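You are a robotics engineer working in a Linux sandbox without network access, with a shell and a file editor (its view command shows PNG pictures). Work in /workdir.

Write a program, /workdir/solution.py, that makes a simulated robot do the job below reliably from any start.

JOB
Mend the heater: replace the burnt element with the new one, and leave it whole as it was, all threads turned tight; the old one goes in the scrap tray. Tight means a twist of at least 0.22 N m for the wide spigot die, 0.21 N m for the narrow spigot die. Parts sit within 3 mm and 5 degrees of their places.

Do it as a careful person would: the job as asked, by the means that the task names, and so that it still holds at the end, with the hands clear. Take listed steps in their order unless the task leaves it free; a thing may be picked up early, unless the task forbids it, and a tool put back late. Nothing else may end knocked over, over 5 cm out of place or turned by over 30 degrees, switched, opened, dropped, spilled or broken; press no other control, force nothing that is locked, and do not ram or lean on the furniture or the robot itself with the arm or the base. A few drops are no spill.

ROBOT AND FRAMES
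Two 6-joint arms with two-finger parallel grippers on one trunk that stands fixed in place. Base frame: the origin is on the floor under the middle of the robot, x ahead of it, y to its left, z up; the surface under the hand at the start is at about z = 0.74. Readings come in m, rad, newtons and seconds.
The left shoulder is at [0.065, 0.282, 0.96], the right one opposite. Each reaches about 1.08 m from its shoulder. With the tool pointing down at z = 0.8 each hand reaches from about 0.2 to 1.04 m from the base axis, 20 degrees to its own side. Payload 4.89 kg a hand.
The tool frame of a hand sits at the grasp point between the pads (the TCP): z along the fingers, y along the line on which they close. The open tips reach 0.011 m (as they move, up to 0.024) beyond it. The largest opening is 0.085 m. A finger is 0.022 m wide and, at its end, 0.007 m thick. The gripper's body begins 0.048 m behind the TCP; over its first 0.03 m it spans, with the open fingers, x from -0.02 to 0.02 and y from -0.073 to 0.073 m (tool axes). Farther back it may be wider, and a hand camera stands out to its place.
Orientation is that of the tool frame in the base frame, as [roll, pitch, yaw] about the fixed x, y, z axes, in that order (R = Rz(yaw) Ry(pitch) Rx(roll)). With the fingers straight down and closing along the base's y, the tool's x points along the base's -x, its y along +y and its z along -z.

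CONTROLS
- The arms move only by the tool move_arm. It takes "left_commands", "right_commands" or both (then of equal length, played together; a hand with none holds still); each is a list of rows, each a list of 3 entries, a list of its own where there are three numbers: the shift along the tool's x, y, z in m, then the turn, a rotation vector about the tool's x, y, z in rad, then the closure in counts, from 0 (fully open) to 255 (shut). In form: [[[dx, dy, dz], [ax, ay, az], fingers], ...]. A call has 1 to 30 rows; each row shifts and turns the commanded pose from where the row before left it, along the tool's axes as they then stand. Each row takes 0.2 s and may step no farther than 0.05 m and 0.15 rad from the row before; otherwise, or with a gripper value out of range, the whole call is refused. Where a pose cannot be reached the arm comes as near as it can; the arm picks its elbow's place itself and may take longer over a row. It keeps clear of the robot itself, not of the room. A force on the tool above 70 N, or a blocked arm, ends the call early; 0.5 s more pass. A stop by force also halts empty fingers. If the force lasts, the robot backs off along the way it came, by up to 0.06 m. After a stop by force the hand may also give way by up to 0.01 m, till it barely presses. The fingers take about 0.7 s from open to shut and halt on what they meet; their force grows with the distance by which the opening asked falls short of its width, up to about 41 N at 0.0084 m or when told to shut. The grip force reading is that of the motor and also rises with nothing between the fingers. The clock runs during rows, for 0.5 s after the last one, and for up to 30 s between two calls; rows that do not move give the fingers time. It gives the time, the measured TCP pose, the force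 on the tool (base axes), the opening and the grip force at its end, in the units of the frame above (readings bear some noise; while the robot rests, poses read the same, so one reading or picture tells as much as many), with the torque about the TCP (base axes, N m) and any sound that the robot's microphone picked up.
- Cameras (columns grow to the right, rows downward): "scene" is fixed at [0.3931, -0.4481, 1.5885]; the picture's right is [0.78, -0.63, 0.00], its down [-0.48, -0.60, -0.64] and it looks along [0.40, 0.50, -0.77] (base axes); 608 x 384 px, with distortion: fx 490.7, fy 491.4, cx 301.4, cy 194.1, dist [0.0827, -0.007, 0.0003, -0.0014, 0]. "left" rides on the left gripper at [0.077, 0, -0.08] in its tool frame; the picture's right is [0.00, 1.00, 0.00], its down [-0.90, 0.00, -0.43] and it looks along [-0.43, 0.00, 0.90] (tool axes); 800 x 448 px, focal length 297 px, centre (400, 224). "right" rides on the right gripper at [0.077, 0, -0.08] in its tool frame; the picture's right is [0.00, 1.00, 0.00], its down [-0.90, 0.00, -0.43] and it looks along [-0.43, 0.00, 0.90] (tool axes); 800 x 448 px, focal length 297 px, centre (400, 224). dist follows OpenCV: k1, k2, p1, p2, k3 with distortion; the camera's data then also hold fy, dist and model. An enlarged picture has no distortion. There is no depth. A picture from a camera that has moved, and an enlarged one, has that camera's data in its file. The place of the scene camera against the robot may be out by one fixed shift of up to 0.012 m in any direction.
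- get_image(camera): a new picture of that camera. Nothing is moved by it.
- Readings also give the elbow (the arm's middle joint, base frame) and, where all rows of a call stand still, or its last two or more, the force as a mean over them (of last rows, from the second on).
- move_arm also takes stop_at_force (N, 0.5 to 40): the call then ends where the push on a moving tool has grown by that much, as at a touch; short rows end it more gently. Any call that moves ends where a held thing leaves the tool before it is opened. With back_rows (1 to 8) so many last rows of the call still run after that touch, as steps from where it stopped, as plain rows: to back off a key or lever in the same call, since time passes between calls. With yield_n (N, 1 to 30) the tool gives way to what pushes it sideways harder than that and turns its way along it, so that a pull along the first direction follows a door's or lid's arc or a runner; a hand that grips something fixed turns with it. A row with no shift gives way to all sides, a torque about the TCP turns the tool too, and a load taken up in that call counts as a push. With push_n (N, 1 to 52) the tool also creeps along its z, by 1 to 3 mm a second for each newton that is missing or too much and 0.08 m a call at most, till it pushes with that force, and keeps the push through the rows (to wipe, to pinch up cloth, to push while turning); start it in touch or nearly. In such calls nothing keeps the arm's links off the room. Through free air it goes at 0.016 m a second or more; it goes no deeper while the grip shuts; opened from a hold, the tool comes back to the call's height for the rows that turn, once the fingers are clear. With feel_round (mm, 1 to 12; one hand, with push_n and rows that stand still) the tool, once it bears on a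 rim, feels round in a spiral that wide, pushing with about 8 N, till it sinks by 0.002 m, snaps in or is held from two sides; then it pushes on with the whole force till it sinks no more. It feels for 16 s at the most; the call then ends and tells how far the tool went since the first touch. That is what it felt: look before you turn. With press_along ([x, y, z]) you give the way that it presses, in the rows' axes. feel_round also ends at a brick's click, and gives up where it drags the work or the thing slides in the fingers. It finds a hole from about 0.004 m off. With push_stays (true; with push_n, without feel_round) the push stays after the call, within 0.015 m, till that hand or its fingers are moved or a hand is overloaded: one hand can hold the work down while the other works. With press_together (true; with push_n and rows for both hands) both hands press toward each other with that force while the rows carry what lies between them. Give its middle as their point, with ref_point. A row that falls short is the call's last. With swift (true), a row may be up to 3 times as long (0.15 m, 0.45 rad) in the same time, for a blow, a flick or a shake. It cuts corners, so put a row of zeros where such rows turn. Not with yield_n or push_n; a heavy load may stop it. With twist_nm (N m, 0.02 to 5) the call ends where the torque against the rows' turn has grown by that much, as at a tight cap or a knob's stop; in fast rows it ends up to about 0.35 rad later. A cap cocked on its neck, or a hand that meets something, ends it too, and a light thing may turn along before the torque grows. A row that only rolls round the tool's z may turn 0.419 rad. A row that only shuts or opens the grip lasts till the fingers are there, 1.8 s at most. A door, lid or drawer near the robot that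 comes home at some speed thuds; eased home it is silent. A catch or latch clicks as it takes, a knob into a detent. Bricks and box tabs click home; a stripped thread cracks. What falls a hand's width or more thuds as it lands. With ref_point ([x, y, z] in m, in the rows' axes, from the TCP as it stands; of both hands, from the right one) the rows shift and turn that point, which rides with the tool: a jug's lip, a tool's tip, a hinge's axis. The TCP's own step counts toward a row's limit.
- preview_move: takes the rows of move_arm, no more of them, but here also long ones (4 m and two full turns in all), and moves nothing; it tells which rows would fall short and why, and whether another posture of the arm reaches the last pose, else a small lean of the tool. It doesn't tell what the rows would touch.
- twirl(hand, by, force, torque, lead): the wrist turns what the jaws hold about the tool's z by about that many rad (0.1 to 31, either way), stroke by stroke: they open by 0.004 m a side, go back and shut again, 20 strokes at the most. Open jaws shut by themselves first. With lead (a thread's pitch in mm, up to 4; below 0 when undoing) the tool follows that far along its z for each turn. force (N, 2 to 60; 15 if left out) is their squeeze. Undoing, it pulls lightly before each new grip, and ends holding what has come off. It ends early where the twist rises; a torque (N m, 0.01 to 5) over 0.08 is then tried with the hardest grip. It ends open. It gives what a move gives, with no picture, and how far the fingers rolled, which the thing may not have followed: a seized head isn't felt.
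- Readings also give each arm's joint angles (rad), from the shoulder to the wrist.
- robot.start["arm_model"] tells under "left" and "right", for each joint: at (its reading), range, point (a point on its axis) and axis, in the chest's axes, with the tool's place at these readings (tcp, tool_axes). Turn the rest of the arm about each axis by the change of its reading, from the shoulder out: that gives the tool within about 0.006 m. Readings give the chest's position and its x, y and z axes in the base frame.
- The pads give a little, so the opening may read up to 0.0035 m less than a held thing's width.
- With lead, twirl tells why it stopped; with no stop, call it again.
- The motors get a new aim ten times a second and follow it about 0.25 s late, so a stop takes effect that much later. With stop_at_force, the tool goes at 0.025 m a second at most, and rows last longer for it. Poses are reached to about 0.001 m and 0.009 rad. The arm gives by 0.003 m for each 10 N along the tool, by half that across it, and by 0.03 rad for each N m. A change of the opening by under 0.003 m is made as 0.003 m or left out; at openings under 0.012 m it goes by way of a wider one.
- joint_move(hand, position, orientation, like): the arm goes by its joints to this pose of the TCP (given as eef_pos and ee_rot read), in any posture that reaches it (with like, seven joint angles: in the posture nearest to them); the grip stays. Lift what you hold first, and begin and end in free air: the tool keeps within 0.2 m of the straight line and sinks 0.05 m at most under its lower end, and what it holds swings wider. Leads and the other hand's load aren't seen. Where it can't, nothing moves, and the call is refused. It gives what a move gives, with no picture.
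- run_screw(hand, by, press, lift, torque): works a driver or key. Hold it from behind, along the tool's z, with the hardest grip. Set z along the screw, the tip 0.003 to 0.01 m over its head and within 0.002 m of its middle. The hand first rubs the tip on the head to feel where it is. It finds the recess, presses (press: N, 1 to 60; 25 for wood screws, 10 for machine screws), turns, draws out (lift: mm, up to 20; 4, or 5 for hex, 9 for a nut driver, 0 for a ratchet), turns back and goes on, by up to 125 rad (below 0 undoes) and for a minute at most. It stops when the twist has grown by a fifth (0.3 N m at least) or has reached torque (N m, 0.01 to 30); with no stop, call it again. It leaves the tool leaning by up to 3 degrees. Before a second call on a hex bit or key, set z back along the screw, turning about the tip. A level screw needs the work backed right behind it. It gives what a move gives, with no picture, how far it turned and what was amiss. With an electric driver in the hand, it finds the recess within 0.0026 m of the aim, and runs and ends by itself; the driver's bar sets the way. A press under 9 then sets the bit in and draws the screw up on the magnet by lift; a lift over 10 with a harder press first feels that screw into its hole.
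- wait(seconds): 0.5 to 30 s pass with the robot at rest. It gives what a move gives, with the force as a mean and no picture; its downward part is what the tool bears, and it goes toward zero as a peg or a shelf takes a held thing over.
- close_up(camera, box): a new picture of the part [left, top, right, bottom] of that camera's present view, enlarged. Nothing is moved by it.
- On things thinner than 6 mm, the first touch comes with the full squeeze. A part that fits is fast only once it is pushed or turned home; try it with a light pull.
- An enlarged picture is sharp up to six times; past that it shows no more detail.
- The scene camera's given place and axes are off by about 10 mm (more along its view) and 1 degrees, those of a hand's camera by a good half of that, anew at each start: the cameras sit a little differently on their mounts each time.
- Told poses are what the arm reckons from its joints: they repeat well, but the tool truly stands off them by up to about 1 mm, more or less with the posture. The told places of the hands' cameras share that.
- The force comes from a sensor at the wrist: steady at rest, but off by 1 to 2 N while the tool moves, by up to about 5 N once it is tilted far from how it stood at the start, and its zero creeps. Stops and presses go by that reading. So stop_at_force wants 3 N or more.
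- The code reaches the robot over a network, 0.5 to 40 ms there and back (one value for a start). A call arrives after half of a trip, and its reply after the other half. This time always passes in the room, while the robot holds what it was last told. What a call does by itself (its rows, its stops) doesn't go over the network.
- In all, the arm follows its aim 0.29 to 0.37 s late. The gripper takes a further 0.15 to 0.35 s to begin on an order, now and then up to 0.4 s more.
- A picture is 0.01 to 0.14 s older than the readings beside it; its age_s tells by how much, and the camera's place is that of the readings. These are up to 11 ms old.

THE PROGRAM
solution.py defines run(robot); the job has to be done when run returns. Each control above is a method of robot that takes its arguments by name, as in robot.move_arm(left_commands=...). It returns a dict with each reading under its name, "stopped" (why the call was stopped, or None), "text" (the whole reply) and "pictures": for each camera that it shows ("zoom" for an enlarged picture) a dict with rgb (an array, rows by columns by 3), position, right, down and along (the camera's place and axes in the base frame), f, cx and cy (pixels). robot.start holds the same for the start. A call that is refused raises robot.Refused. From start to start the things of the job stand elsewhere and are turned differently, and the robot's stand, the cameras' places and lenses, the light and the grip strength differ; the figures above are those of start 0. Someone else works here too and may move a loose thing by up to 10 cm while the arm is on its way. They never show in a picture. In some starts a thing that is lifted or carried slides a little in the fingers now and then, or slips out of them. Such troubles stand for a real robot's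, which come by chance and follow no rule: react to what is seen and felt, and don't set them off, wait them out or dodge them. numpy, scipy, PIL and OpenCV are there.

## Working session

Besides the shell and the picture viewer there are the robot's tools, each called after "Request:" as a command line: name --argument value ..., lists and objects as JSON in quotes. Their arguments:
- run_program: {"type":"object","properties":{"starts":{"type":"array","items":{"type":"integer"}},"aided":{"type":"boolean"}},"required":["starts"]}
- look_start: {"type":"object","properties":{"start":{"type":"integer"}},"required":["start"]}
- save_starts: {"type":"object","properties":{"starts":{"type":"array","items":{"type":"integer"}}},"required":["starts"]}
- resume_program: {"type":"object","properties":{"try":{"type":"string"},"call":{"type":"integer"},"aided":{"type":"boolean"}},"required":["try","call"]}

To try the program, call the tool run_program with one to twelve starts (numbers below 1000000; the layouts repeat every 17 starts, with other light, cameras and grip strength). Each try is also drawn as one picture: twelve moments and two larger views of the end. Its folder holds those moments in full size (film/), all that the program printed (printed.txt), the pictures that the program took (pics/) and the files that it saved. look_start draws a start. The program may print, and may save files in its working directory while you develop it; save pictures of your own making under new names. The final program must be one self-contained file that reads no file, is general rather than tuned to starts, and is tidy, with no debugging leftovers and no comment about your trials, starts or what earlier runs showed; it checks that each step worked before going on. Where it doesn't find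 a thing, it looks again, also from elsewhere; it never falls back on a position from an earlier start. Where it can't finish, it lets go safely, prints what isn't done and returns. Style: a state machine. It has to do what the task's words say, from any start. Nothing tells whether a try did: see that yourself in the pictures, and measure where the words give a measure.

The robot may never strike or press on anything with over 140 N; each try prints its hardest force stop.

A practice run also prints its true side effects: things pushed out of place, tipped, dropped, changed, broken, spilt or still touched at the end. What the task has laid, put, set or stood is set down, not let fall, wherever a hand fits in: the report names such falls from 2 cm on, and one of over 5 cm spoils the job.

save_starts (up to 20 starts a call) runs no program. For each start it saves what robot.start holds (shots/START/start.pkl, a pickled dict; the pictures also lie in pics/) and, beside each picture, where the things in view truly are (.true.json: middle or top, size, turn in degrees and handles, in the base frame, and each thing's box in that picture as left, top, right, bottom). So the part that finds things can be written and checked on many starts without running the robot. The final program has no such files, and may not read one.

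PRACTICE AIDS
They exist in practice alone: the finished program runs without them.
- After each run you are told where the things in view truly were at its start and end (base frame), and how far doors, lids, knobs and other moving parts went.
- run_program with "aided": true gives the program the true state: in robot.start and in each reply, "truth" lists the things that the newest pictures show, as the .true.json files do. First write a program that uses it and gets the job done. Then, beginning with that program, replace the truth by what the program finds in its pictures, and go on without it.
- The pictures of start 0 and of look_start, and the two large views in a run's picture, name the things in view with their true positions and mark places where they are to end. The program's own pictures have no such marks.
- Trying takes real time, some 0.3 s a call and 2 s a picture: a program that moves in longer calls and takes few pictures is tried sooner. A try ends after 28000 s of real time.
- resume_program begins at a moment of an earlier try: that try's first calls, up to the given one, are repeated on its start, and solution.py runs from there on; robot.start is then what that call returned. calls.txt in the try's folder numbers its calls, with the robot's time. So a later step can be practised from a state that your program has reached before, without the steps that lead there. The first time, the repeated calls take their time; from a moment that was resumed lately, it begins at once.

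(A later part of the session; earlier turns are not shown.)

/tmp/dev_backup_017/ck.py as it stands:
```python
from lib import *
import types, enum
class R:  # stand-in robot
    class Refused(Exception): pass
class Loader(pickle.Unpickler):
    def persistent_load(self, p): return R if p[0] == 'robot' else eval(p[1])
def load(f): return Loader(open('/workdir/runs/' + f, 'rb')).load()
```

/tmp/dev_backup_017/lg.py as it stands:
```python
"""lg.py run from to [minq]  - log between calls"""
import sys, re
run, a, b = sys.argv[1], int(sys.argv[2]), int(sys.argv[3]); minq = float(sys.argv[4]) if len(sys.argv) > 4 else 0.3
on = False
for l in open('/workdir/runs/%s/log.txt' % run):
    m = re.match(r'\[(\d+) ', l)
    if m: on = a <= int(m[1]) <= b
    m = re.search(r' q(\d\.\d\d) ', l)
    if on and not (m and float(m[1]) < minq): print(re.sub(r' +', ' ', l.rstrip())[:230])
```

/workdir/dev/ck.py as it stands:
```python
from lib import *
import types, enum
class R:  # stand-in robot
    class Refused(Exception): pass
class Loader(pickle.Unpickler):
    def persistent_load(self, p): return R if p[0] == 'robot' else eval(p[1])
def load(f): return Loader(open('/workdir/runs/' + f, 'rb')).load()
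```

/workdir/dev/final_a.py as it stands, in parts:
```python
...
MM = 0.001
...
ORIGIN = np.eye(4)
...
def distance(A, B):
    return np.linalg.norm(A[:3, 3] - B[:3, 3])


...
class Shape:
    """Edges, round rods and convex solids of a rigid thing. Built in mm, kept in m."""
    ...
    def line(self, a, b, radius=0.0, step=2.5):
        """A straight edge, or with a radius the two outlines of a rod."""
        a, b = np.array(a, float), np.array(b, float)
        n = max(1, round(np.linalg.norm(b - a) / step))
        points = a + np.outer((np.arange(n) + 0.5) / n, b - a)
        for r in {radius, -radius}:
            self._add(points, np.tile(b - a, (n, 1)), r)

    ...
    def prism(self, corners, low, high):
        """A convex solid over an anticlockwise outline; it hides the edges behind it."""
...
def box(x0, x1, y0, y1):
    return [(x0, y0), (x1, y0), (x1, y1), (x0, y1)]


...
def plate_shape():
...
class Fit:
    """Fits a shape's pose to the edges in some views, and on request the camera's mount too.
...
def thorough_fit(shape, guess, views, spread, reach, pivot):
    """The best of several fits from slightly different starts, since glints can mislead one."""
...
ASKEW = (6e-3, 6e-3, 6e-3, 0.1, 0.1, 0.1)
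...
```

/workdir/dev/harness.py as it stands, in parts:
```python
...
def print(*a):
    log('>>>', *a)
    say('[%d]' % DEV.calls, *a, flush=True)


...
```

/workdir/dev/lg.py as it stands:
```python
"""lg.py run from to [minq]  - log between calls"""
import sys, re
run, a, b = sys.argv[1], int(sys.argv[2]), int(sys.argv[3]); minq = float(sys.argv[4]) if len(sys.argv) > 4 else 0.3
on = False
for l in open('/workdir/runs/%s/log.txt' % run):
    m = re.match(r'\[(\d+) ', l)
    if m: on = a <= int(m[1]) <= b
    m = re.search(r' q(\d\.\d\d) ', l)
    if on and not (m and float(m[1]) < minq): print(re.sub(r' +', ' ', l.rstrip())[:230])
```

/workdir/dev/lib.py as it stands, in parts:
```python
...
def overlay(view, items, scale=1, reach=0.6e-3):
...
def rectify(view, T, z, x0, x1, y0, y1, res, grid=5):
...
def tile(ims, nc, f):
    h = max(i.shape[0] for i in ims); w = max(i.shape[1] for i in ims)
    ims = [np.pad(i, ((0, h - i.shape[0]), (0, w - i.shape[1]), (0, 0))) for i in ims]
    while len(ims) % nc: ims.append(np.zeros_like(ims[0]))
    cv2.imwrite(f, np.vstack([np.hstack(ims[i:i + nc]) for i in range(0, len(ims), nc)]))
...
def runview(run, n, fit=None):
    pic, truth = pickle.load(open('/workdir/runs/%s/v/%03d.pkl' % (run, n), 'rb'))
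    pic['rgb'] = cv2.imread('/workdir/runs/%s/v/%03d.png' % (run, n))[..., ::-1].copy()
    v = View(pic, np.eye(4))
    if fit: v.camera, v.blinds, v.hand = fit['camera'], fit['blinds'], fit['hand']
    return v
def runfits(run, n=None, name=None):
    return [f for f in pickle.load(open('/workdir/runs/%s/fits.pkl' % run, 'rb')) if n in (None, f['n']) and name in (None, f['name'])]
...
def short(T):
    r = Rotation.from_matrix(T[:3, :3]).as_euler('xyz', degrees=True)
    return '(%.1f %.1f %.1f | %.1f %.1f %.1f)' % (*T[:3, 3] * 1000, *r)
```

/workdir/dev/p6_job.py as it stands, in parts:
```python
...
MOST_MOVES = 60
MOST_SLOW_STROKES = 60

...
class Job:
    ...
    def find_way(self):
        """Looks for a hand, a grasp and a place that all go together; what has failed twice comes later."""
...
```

```bash
cd /workdir/dev; sed -i 's/MOST_SLOW_STROKES = 60/MOST_SLOW_STROKES = 90/' p6_job.py; python3 - <<'E' 2>/dev/null
from lib import *
r='042_start320'
fs=[f for f in runfits(r,name='heater') if f['q']>0.6]
print([(f['n'], round(f['q'],2), f['camera'][:3,3].round(2).tolist()) for f in fs][-12:])
ims=[]
for f in (fs[-1],fs[-3]):
    v=runview(r,f['n'],f)
    ims.append(rectify(v,f['pose'],6,-125,125,-50,50,0.16,grid=10))
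tile(ims,1,'/tmp/o.png')
ims=[]
for r,ns in (('042_start320',(84,85)),):
    for n in ns: ims.append(cv2.imread('/workdir/runs/%s/v/%03d.png'%(r,n)))
fs=[f for f in runfits('042_start312',name='flat plate') if f['q']>0.42 and f['n']>90]
print([(f['n'],round(f['q'],2),short(f['pose'])) for f in fs])
for f in (fs[2],fs[-1]):
    ims.append(overlay(runview('042_start312',f['n'],f),[(plate_shape(),f['pose'])]))
tile(ims,2,'/tmp/o2.png')
E
grep "truth flat" ../runs/042_start312/log.txt | tail -5
```

```text
[(9, np.float64(0.77), [0.66, -0.01, 1.03]), (10, np.float64(0.77), [0.66, 0.08, 0.99]), (11, np.float64(0.79), [0.66, 0.04, 0.94]), (12, np.float64(0.82), [0.73, 0.12, 0.97]), (26, np.float64(0.76), [0.74, 0.03, 0.97]), (31, np.float64(0.83), [0.74, -0.04, 0.96]), (36, np.float64(0.83), [0.74, -0.11, 0.94]), (41, np.float64(0.8), [0.73, 0.14, 0.94]), (48, np.float64(0.85), [0.74, 0.05, 0.95]), (55, np.float64(0.87), [0.74, 0.05, 0.96]), (64, np.float64(0.86), [0.73, 0.14, 0.95]), (73, np.float64(0.83), [0.74, -0.1, 0.96])]
[(93, np.float64(0.46), '(693.6 -6.8 752.5 | 5.6 2.0 89.7)'), (92, np.float64(0.45), '(644.3 122.1 775.8 | -90.1 2.8 80.2)'), (93, np.float64(0.45), '(644.3 122.1 775.8 | -90.1 2.8 80.2)'), (94, np.float64(0.45), '(644.3 122.1 775.8 | -90.1 2.8 80.2)'), (92, np.float64(0.46), '(644.3 122.1 775.5 | -90.0 2.6 80.2)'), (93, np.float64(0.46), '(644.3 122.1 775.5 | -90.0 2.6 80.2)'), (94, np.float64(0.46), '(644.3 122.1 775.5 | -90.0 2.6 80.2)'), (107, np.float64(0.46), '(677.5 -7.6 750.1 | -4.6 2.3 92.0)'), (109, np.float64(0.49), '(699.2 98.2 753.6 | -0.2 -3.2 -87.1)'), (109, np.float64(0.43), '(634.0 124.2 775.3 | 91.5 1.8 80.4)'), (110, np.float64(0.43), '(634.0 124.2 775.3 | 91.5 1.8 80.4)'), (111, np.float64(0.43), '(634.0 124.2 775.3 | 91.5 1.8 80.4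)'), (109, np.float64(0.43), '(634.0 124.3 775.5 | 91.5 2.1 80.4)'), (110, np.float64(0.43), '(634.0 124.3 775.5 | 91.5 2.1 80.4)'), (111, np.float64(0.43), '(634.0 124.3 775.5 | 91.5 2.1 80.4)'), (109, np.float64(0.43), '(634.0 124.2 775.5 | 91.5 1.9 80.4)'), (110, np.float64(0.43), '(634.0 124.2 775.5 | 91.5 1.9 80.4)'), (111, np.float64(0.43), '(634.0 124.2 775.5 | 91.5 1.9 80.4)'), (109, np.float64(0.43), '(634.0 124.1 775.6 | 91.5 2.2 80.4)'), (110, np.float64(0.43), '(634.0 124.1 775.6 | 91.5 2.2 80.4)'), (111, np.float64(0.43), '(634.0 124.1 775.6 | 91.5 2.2 80.4)'), (109, np.float64(0.44), '(634.0 124.1 775.6 | 91.5 2.0 80.4)'), (110, np.float64(0.44), '(634.0 124.1 775.6 | 91.5 2.0 80.4)'), (111, np.float64(0.44), '(634.0 124.1 775.6 | 91.5 2.0 80.4)'), (117, np.float64(0.51), '(888.5 -115.3 753.3 | 5.7 -2.2 92.8)'), (135, np.float64(0.46), '(684.1 40.1 785.6 | -1.0 1.0 90.2)'), (136, np.float64(0.46), '(684.1 40.1 785.6 | -1.0 1.0 90.2)'), (137, np.float64(0.46), '(684.1 40.1 785.6 | -1.0 1.0 90.2)'), (135, np.float64(0.43), '(687.6 42.4 771.5 | 100.5 -15.0 93.2)'), (136, np.float64(0.43), '(687.6 42.4 771.5 | 100.5 -15.0 93.2)'), (137, np.float64(0.43), '(687.6 42.4 771.5 | 100.5 -15.0 93.2)'), (138, np.float64(0.53), '(685.3 39.8 788.0 | -8.3 -0.4 90.4)'), (139, np.float64(0.53), '(685.3 39.8 788.0 | -8.3 -0.4 90.4)'), (159, np.float64(0.47), '(684.1 39.9 785.4 | -0.1 0.9 90.4)'), (160, np.float64(0.47), '(684.1 39.9 785.4 | -0.1 0.9 90.4)'), (161, np.float64(0.47), '(684.1 39.9 785.4 | -0.1 0.9 90.4)'), (159, np.float64(0.48), '(685.1 39.5 788.1 | -7.9 1.1 90.3)'), (160, np.float64(0.48), '(685.1 39.5 788.1 | -7.9 1.1 90.3)'), (161, np.float64(0.48), '(685.1 39.5 788.1 | -7.9 1.1 90.3)'), (159, np.float64(0.48), '(685.3 39.7 788.7 | -9.6 1.4 90.2)'), (160, np.float64(0.48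), '(685.3 39.7 788.7 | -9.6 1.4 90.2)'), (161, np.float64(0.48), '(685.3 39.7 788.7 | -9.6 1.4 90.2)'), (159, np.float64(0.51), '(683.8 40.0 786.0 | 2.6 0.9 90.4)'), (160, np.float64(0.51), '(683.8 40.0 786.0 | 2.6 0.9 90.4)'), (161, np.float64(0.51), '(683.8 40.0 786.0 | 2.6 0.9 90.4)'), (159, np.float64(0.45), '(684.1 39.9 785.3 | -0.2 0.8 90.4)'), (160, np.float64(0.45), '(684.1 39.9 785.3 | -0.2 0.8 90.4)'), (161, np.float64(0.45), '(684.1 39.9 785.3 | -0.2 0.8 90.4)'), (159, np.float64(0.46), '(685.3 39.9 788.3 | -9.3 1.2 90.2)'), (160, np.float64(0.46), '(685.3 39.9 788.3 | -9.3 1.2 90.2)'), (161, np.float64(0.46), '(685.3 39.9 788.3 | -9.3 1.2 90.2)'), (159, np.float64(0.48), '(685.4 39.9 787.5 | -9.3 -0.3 90.4)'), (160, np.float64(0.48), '(685.4 39.9 787.5 | -9.3 -0.3 90.4)'), (161, np.float64(0.48), '(685.4 39.9 787.5 | -9.3 -0.3 90.4)'), (162, np.float64(0.59), '(683.8 39.6 785.8 | 1.1 -0.3 90.3)'), (163, np.float64(0.59), '(683.8 39.6 785.8 | 1.1 -0.3 90.3)'), (164, np.float64(0.62), '(684.9 39.8 786.6 | -4.3 -1.0 90.3)'), (165, np.float64(0.62), '(684.9 39.8 786.6 | -4.3 -1.0 90.3)'), (166, np.float64(0.59), '(684.7 39.9 786.5 | -4.3 -1.0 90.3)'), (166, np.float64(0.58), '(684.8 39.9 786.5 | -5.1 -0.9 90.3)'), (167, np.float64(0.6), '(684.5 39.5 787.0 | -4.4 -1.0 90.0)'), (168, np.float64(0.6), '(684.5 39.5 787.0 | -4.4 -1.0 90.0)'), (169, np.float64(0.62), '(684.5 39.7 786.6 | -4.4 -1.0 90.0)'), (169, np.float64(0.62), '(684.6 39.7 786.4 | -5.2 -1.1 90.0)'), (170, np.float64(0.44), '(684.7 39.6 786.3 | -4.5 0.9 90.1)'), (171, np.float64(0.44), '(684.7 39.6 786.3 | -4.5 0.9 90.1)'), (172, np.float64(0.48), '(683.6 39.6 786.1 | 0.5 1.0 90.0)'), (173, np.float64(0.48), '(683.6 39.6 786.1 | 0.5 1.0 90.0)'), (174, np.float64(0.48), '(683.6 39.6 786.1 | 0.5 1.0 90.0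)'), (172, np.float64(0.55), '(684.8 39.1 790.5 | -6.7 3.3 90.1)'), (173, np.float64(0.55), '(684.8 39.1 790.5 | -6.7 3.3 90.1)'), (174, np.float64(0.55), '(684.8 39.1 790.5 | -6.7 3.3 90.1)'), (172, np.float64(0.54), '(683.6 39.2 785.8 | 0.2 0.3 90.1)'), (173, np.float64(0.54), '(683.6 39.2 785.8 | 0.2 0.3 90.1)'), (174, np.float64(0.54), '(683.6 39.2 785.8 | 0.2 0.3 90.1)'), (172, np.float64(0.42), '(683.9 39.1 800.1 | 2.0 10.9 90.5)'), (173, np.float64(0.42), '(683.9 39.1 800.1 | 2.0 10.9 90.5)'), (174, np.float64(0.42), '(683.9 39.1 800.1 | 2.0 10.9 90.5)'), (172, np.float64(0.43), '(681.9 38.7 793.0 | 13.9 3.9 89.2)'), (173, np.float64(0.43), '(681.9 38.7 793.0 | 13.9 3.9 89.2)'), (174, np.float64(0.43), '(681.9 38.7 793.0 | 13.9 3.9 89.2)'), (172, np.float64(0.47), '(684.0 39.6 785.6 | -1.6 0.8 90.0)'), (173, np.float64(0.47), '(684.0 39.6 785.6 | -1.6 0.8 90.0)'), (174, np.float64(0.47), '(684.0 39.6 785.6 | -1.6 0.8 90.0)'), (172, np.float64(0.48), '(683.3 39.5 787.7 | 3.7 1.9 90.0)'), (173, np.float64(0.48), '(683.3 39.5 787.7 | 3.7 1.9 90.0)'), (174, np.float64(0.48), '(683.3 39.5 787.7 | 3.7 1.9 90.0)'), (175, np.float64(0.53), '(685.0 39.3 788.4 | -8.3 0.2 89.9)'), (176, np.float64(0.53), '(685.0 39.3 788.4 | -8.3 0.2 89.9)'), (179, np.float64(0.43), '(683.7 18.7 751.8 | 1.9 2.9 87.3)'), (177, np.float64(0.45), '(652.6 166.8 771.3 | 89.9 -7.3 -99.6)'), (178, np.float64(0.45), '(652.6 166.8 771.3 | 89.9 -7.3 -99.6)'), (179, np.float64(0.45), '(652.6 166.8 771.3 | 89.9 -7.3 -99.6)'), (177, np.float64(0.48), '(683.9 39.5 785.8 | -0.0 0.9 90.0)'), (178, np.float64(0.48), '(683.9 39.5 785.8 | -0.0 0.9 90.0)'), (179, np.float64(0.48), '(683.9 39.5 785.8 | -0.0 0.9 90.0)'), (177, np.float64(0.55), '(684.9 39.0 790.4 | -6.9 3.3 90.1)'), (178, np.float64(0.55), '(684.9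 39.0 790.4 | -6.9 3.3 90.1)'), (179, np.float64(0.55), '(684.9 39.0 790.4 | -6.9 3.3 90.1)'), (177, np.float64(0.43), '(684.1 39.1 800.1 | 2.2 11.1 90.6)'), (178, np.float64(0.43), '(684.1 39.1 800.1 | 2.2 11.1 90.6)'), (179, np.float64(0.43), '(684.1 39.1 800.1 | 2.2 11.1 90.6)'), (177, np.float64(0.54), '(683.8 39.3 785.7 | 0.4 0.6 90.0)'), (178, np.float64(0.54), '(683.8 39.3 785.7 | 0.4 0.6 90.0)'), (179, np.float64(0.54), '(683.8 39.3 785.7 | 0.4 0.6 90.0)'), (177, np.float64(0.52), '(685.0 39.2 788.8 | -8.4 1.8 90.0)'), (178, np.float64(0.52), '(685.0 39.2 788.8 | -8.4 1.8 90.0)'), (179, np.float64(0.52), '(685.0 39.2 788.8 | -8.4 1.8 90.0)'), (177, np.float64(0.59), '(683.7 39.0 785.8 | 1.5 -0.0 90.1)'), (178, np.float64(0.59), '(683.7 39.0 785.8 | 1.5 -0.0 90.1)'), (179, np.float64(0.59), '(683.7 39.0 785.8 | 1.5 -0.0 90.1)'), (177, np.float64(0.48), '(683.5 39.5 787.7 | 3.5 1.9 90.0)'), (178, np.float64(0.48), '(683.5 39.5 787.7 | 3.5 1.9 90.0)'), (179, np.float64(0.48), '(683.5 39.5 787.7 | 3.5 1.9 90.0)'), (177, np.float64(0.47), '(685.1 39.0 788.7 | -9.0 1.1 90.0)'), (178, np.float64(0.47), '(685.1 39.0 788.7 | -9.0 1.1 90.0)'), (179, np.float64(0.47), '(685.1 39.0 788.7 | -9.0 1.1 90.0)'), (177, np.float64(0.44), '(652.6 166.8 771.6 | 89.8 -6.8 -99.7)'), (178, np.float64(0.44), '(652.6 166.8 771.6 | 89.8 -6.8 -99.7)'), (179, np.float64(0.44), '(652.6 166.8 771.6 | 89.8 -6.8 -99.7)'), (180, np.float64(0.56), '(683.2 39.4 786.6 | 1.9 -0.3 90.0)'), (181, np.float64(0.56), '(683.2 39.4 786.6 | 1.9 -0.3 90.0)'), (182, np.float64(0.58), '(684.5 40.3 787.5 | -5.9 -1.0 90.0)'), (183, np.float64(0.58), '(684.5 40.3 787.5 | -5.9 -1.0 90.0)'), (184, np.float64(0.54), '(684.2 40.0 786.3 | -5.9 -1.0 90.0)'), (184, np.float64(0.6), '(683.6 39.9 786.3 | -1.1 -1.3 90.1)'),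 (185, np.float64(0.59), '(685.4 40.4 787.7 | -6.5 -1.2 90.0)'), (186, np.float64(0.59), '(685.4 40.4 787.7 | -6.5 -1.2 90.0)'), (187, np.float64(0.45), '(685.2 40.4 787.3 | -4.7 0.8 90.0)'), (188, np.float64(0.45), '(685.2 40.4 787.3 | -4.7 0.8 90.0)')]
      truth flat plate half [0.576, 0.303, 0.755] -89.0 0 [0.75, 0.76]
      truth flat plate half [0.576, 0.303, 0.755] -90.0 0 [0.75, 0.76]
      truth flat plate half [0.576, 0.303, 0.792] -90.0 0 [0.786, 0.797]
      truth flat plate half [0.643, 0.146, 0.774] -100.0 90 [0.745, 0.802]
      truth flat plate half [0.644, 0.146, 0.774] -100.0 90 [0.745, 0.802]
```

View /tmp/o.png

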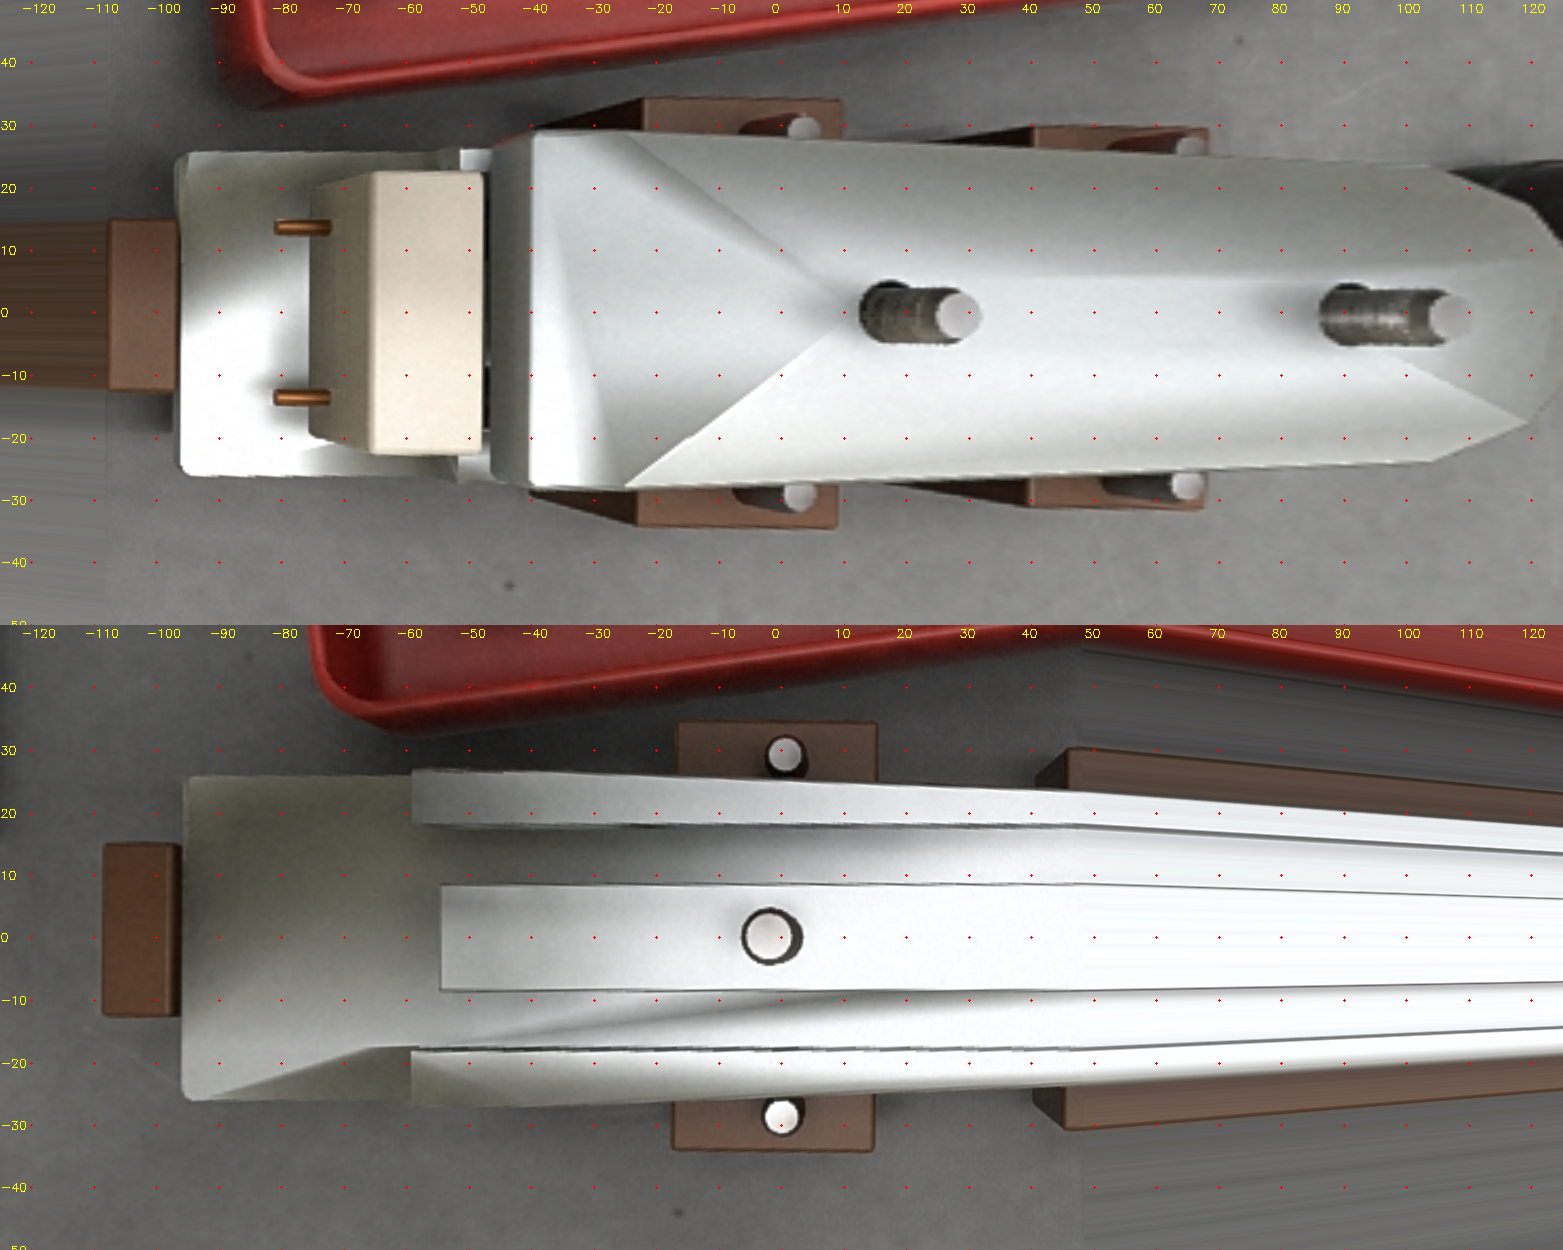

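View /tmp/o2.png

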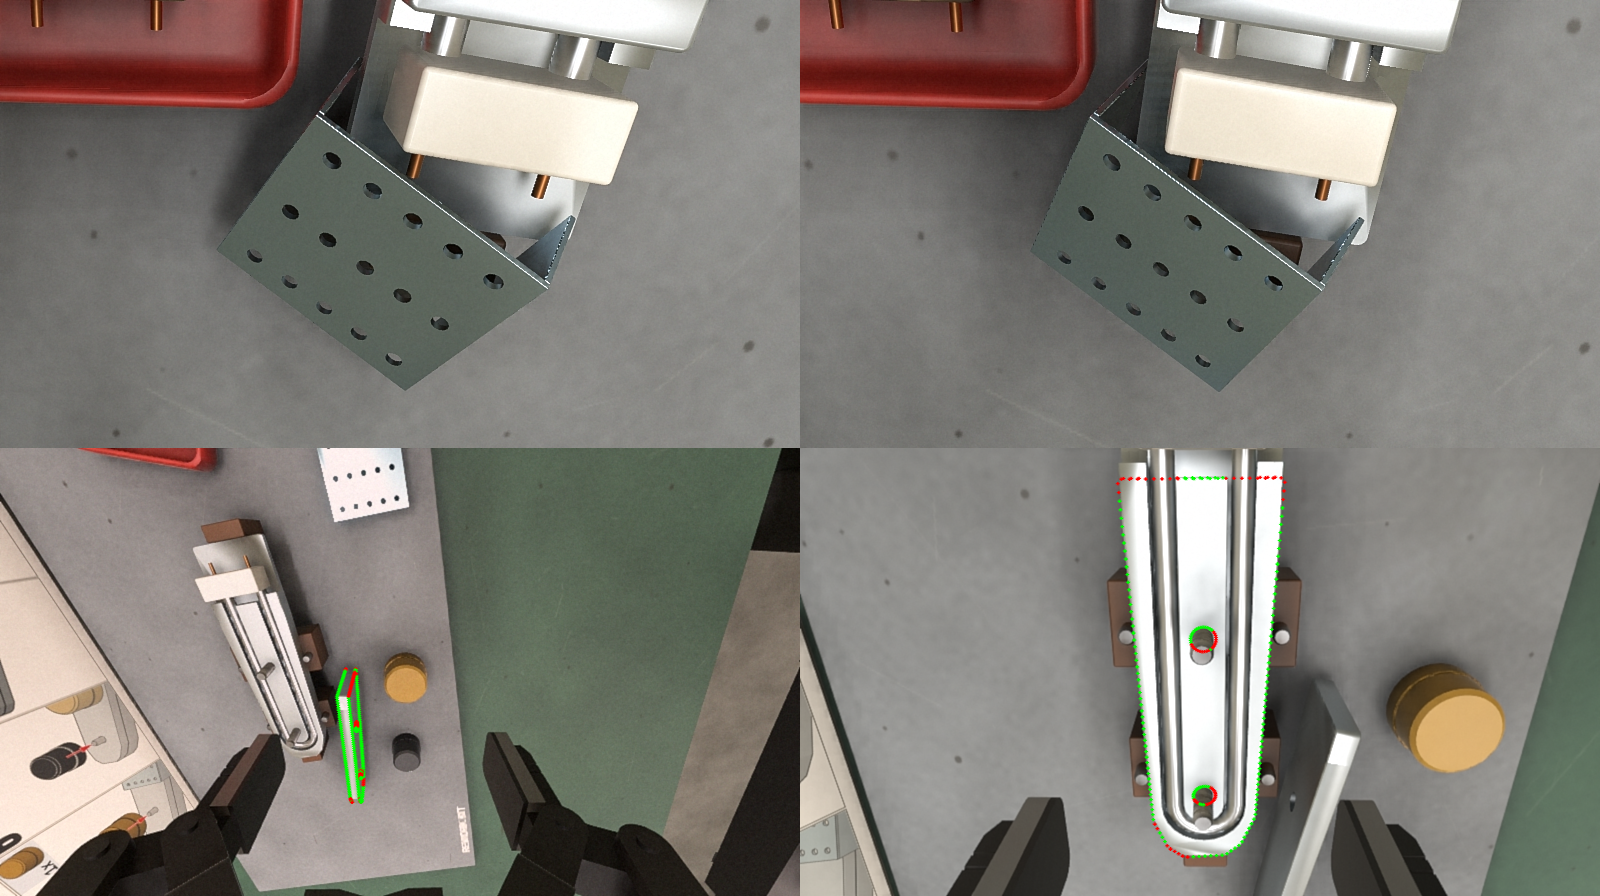

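```bash
cd /workdir; grep "flat plate" runs/042_start312/log.txt | grep -E "p9[5-9],|p11[2-4]," | cut -c1-150 | awk 'NR<5'; python3 dev/lg.py 042_start320 423 429 0.5 | cut -c1-200 | head; sed -n 424,429p runs/042_start320/calls.txt; cd dev; python3 - <<'E' 2>/dev/null
from ck import *
for name,fx in (('old',None),('corners',Shape().prism(box(-96, 80, -38, 38), -30, 9).prism(box(-111, 110, -16, 16), -30, 9)),
   ('tight',Shape().prism(box(-20, 80, -38, 38), -30, 9).prism(box(-111, 110, -16, 16), -30, 8))):
    job,state,_,_=load('042_start320/ck/423_PLAN.pkl')
    if fx: job.bench.fixture=fx
    ok=job.find_way(); print(name, ok, ok and (job.arm.side, job.grasp.lean, job.grasp.yaw, job.grasp.cost, short(job.place)))
E
```

```text
      fit p95,96 flat plate    ASKEW      q0.41 s1.00 (644.4 122.1 775.0 | -89.6 2.7 80.2) d=[ 0.1  0.5 -0.1  7.6  1.3  3.2] col=[86 80 77]
      fit p97,98,99 flat plate    ASKEW      q0.04 s0.74 (771.6 199.3 862.7 | -71.2 -47.5 129.4) d=[  0.2   3.   -4.3  61.7 -52.3 -13.8] col=[181 169 
      fit p97,98,99 flat plate    ASKEW      q0.08 s0.73 (782.7 199.3 868.5 | -101.1 -44.9 126.4) d=[   0.    -2.9   -2.3 -168.5  -27.1   14.4] col=[1
      fit p97,98,99 flat plate    ASKEW      q0.01 s0.73 (783.5 188.5 843.2 | -69.0 -46.7 128.1) d=[ -1.    1.7  -2.1  83.1 -33.1  -3.8] col=[177 167 
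[423 t746 r1371] TAKE_STOCK heat shield HEATER right
[423 t746 r1372] CHOOSE heat shield HEATER right
[423 t746 r1372] PLAN heat shield MAT right
[423 t746 r1401] MAKE_ROOM heat shield MAT right
[423 t746 r1401] PUSH heat shield MAT right
[429 t788 r1458] FIND_FALLEN heat shield MAT right
 fit p90 heat shield ASKEW q0.52 s0.97 (714.9 -68.6 778.0 | -170.7 83.4 -106.6) d=[ -1.9 -3.9 -0.6 -71.5 113.6 -22.9] col=[164 175 177]
 fit p86,87,90 heat shield ASKEW q0.80 s1.00 (728.2 -57.7 771.3 | -17.8 -32.4 75.1) d=[ 0.7 0.8 -1.6 21.7 51.4 44.1] col=[ 99 109 99]
 fit p93,94 heat shield ASKEW q0.83 s1.00 (728.3 -57.9 770.4 | -17.1 -32.0 74.9) d=[-0.6 0.1 -0.7 9.5 8.4 -0.9] col=[83 92 86]
424 774.0 s move_arm
425 778.2 s move_arm
426 782.1 s move_arm
427 784.6 s move_arm
428 785.6 s move_arm
429 787.9 s move_arm
old False False
corners False False
tight True ('right', 0, 0, 9, '(661.1 -125.4 750.2 | 0.0 0.0 65.7)')
```

```bash
cd /workdir/dev; cat > /tmp/pl.py <<'E'
import sys; sys.path.insert(0,'/workdir/dev')
from lib import *
def variant(step):
    s=plate_shape()
    if step:
        for y in (-25,25): s.line((-51.6,y,1),(-51.6,y,9),step=step)
    return s
r='042_start312'
fs=[f for f in runfits(r,name='flat plate') if f['n'] in (95,96)]
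vs=[runview(r,f['n'],f) for f in fs[:2]]
ws=[runview(r,f['n'],f) for f in [runfits(r,n,'flat plate')[0] for n in (92,93,94)]]
for step in (0,1.0,0.6):
    s=variant(step)
    out=[]
    for views in (vs,ws):
        f=thorough_fit(s,fs[0]['pose'],views,ASKEW,5*MM,ORIGIN); out.append('%.2f'%f.quality)
    qs=[];ds=[]
    for rr in ('042_start313','042_start321','036_start403'):
        for g in runfits(rr,name='flat plate')[:40:2]:
            if g['q']<0.3: continue
            v=runview(rr,g['n'],g); f=Fit(s,g['pose'],[v],g['spread'],1.5*MM); qs.append(f.quality); ds.append(distance(f.pose,g['pose'])/MM)
    print(step,out,len(qs),np.percentile(qs,(0,10,50)).round(2),np.mean(ds).round(2))
tile([overlay(v,[(variant(1.0),fs[0]['pose'])]) for v in vs]+[overlay(runview('042_start321',g['n'],g),[(plate_shape(),g['pose'])]) for g in runfits('042_start321',name='flat plate')[:1]],2,'/tmp/o.png')
E
python3 /tmp/pl.py; cd ..; python3 dev/lg.py 042_start321 240 256 0.36 | cut -c1-170 | head -20
```

```text
0 ['0.41', '0.45'] 13 [0.39 0.6  0.8 ] 0.19
1.0 ['0.44', '0.51'] 13 [0.39 0.6  0.8 ] 0.19
0.6 ['0.45', '0.56'] 13 [0.39 0.6  0.8 ] 0.19
[246 t420 r803] LIFT flat plate MAT left
 free? 2.6
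 !! call 248 stopped in row 5 (left hand): the held thing left the tool; the commanded pose is now the measured one
 fit p36 flat plate SLID q0.39 s0.64 (633.6 -7.9 827.7 | -0.1 20.9 90.4) d=[ 3.2 0.6 -0.3 3.2 64. -5.9] col=[170 167 145]
>>> LIFT: the flat plate cannot be made out in the fingers
[249 t423 r811] RECOVER flat plate MAT left
[251 t429 r816] FIND_FALLEN flat plate MAT left
 fit p37,38,39 flat plate ASKEW q0.70 s1.00 (634.5 -10.3 794.1 | -0.6 0.3 91.0) d=[ 2. 1.5 4.1 -10.9 4.5 1.5] col=[255 255 253]
 fit p40,41 flat plate ASKEW q0.72 s1.00 (634.9 -10.6 793.6 | -0.9 0.3 91.0) d=[-0.3 -0.4 -0.5 -4.7 0. 0.6] col=[214 213 202]
 fit p42,43 heat shield LEVEL q0.85 s0.99 (530.3 -85.5 749.9 | 0.0 0.0 90.4) d=[-0. -0. -0.1 0.3 0.3 0.5] col=[153 167 156]
 fit p44,45 narrow die LEVEL q0.70 s1.00 (558.9 125.4 749.8 | 0.0 0.0 -0.0) d=[ 0.3 -0. -0.2 0.1 0.1 -0. ] col=[97 94 86]
 fit p44,45 narrow die ASKEW q0.68 s1.00 (558.9 125.4 749.6 | 0.1 0.2 0.0) d=[ 0.3 -0. -0.1 1.7 3.3 -0. ] col=[97 94 86]
```

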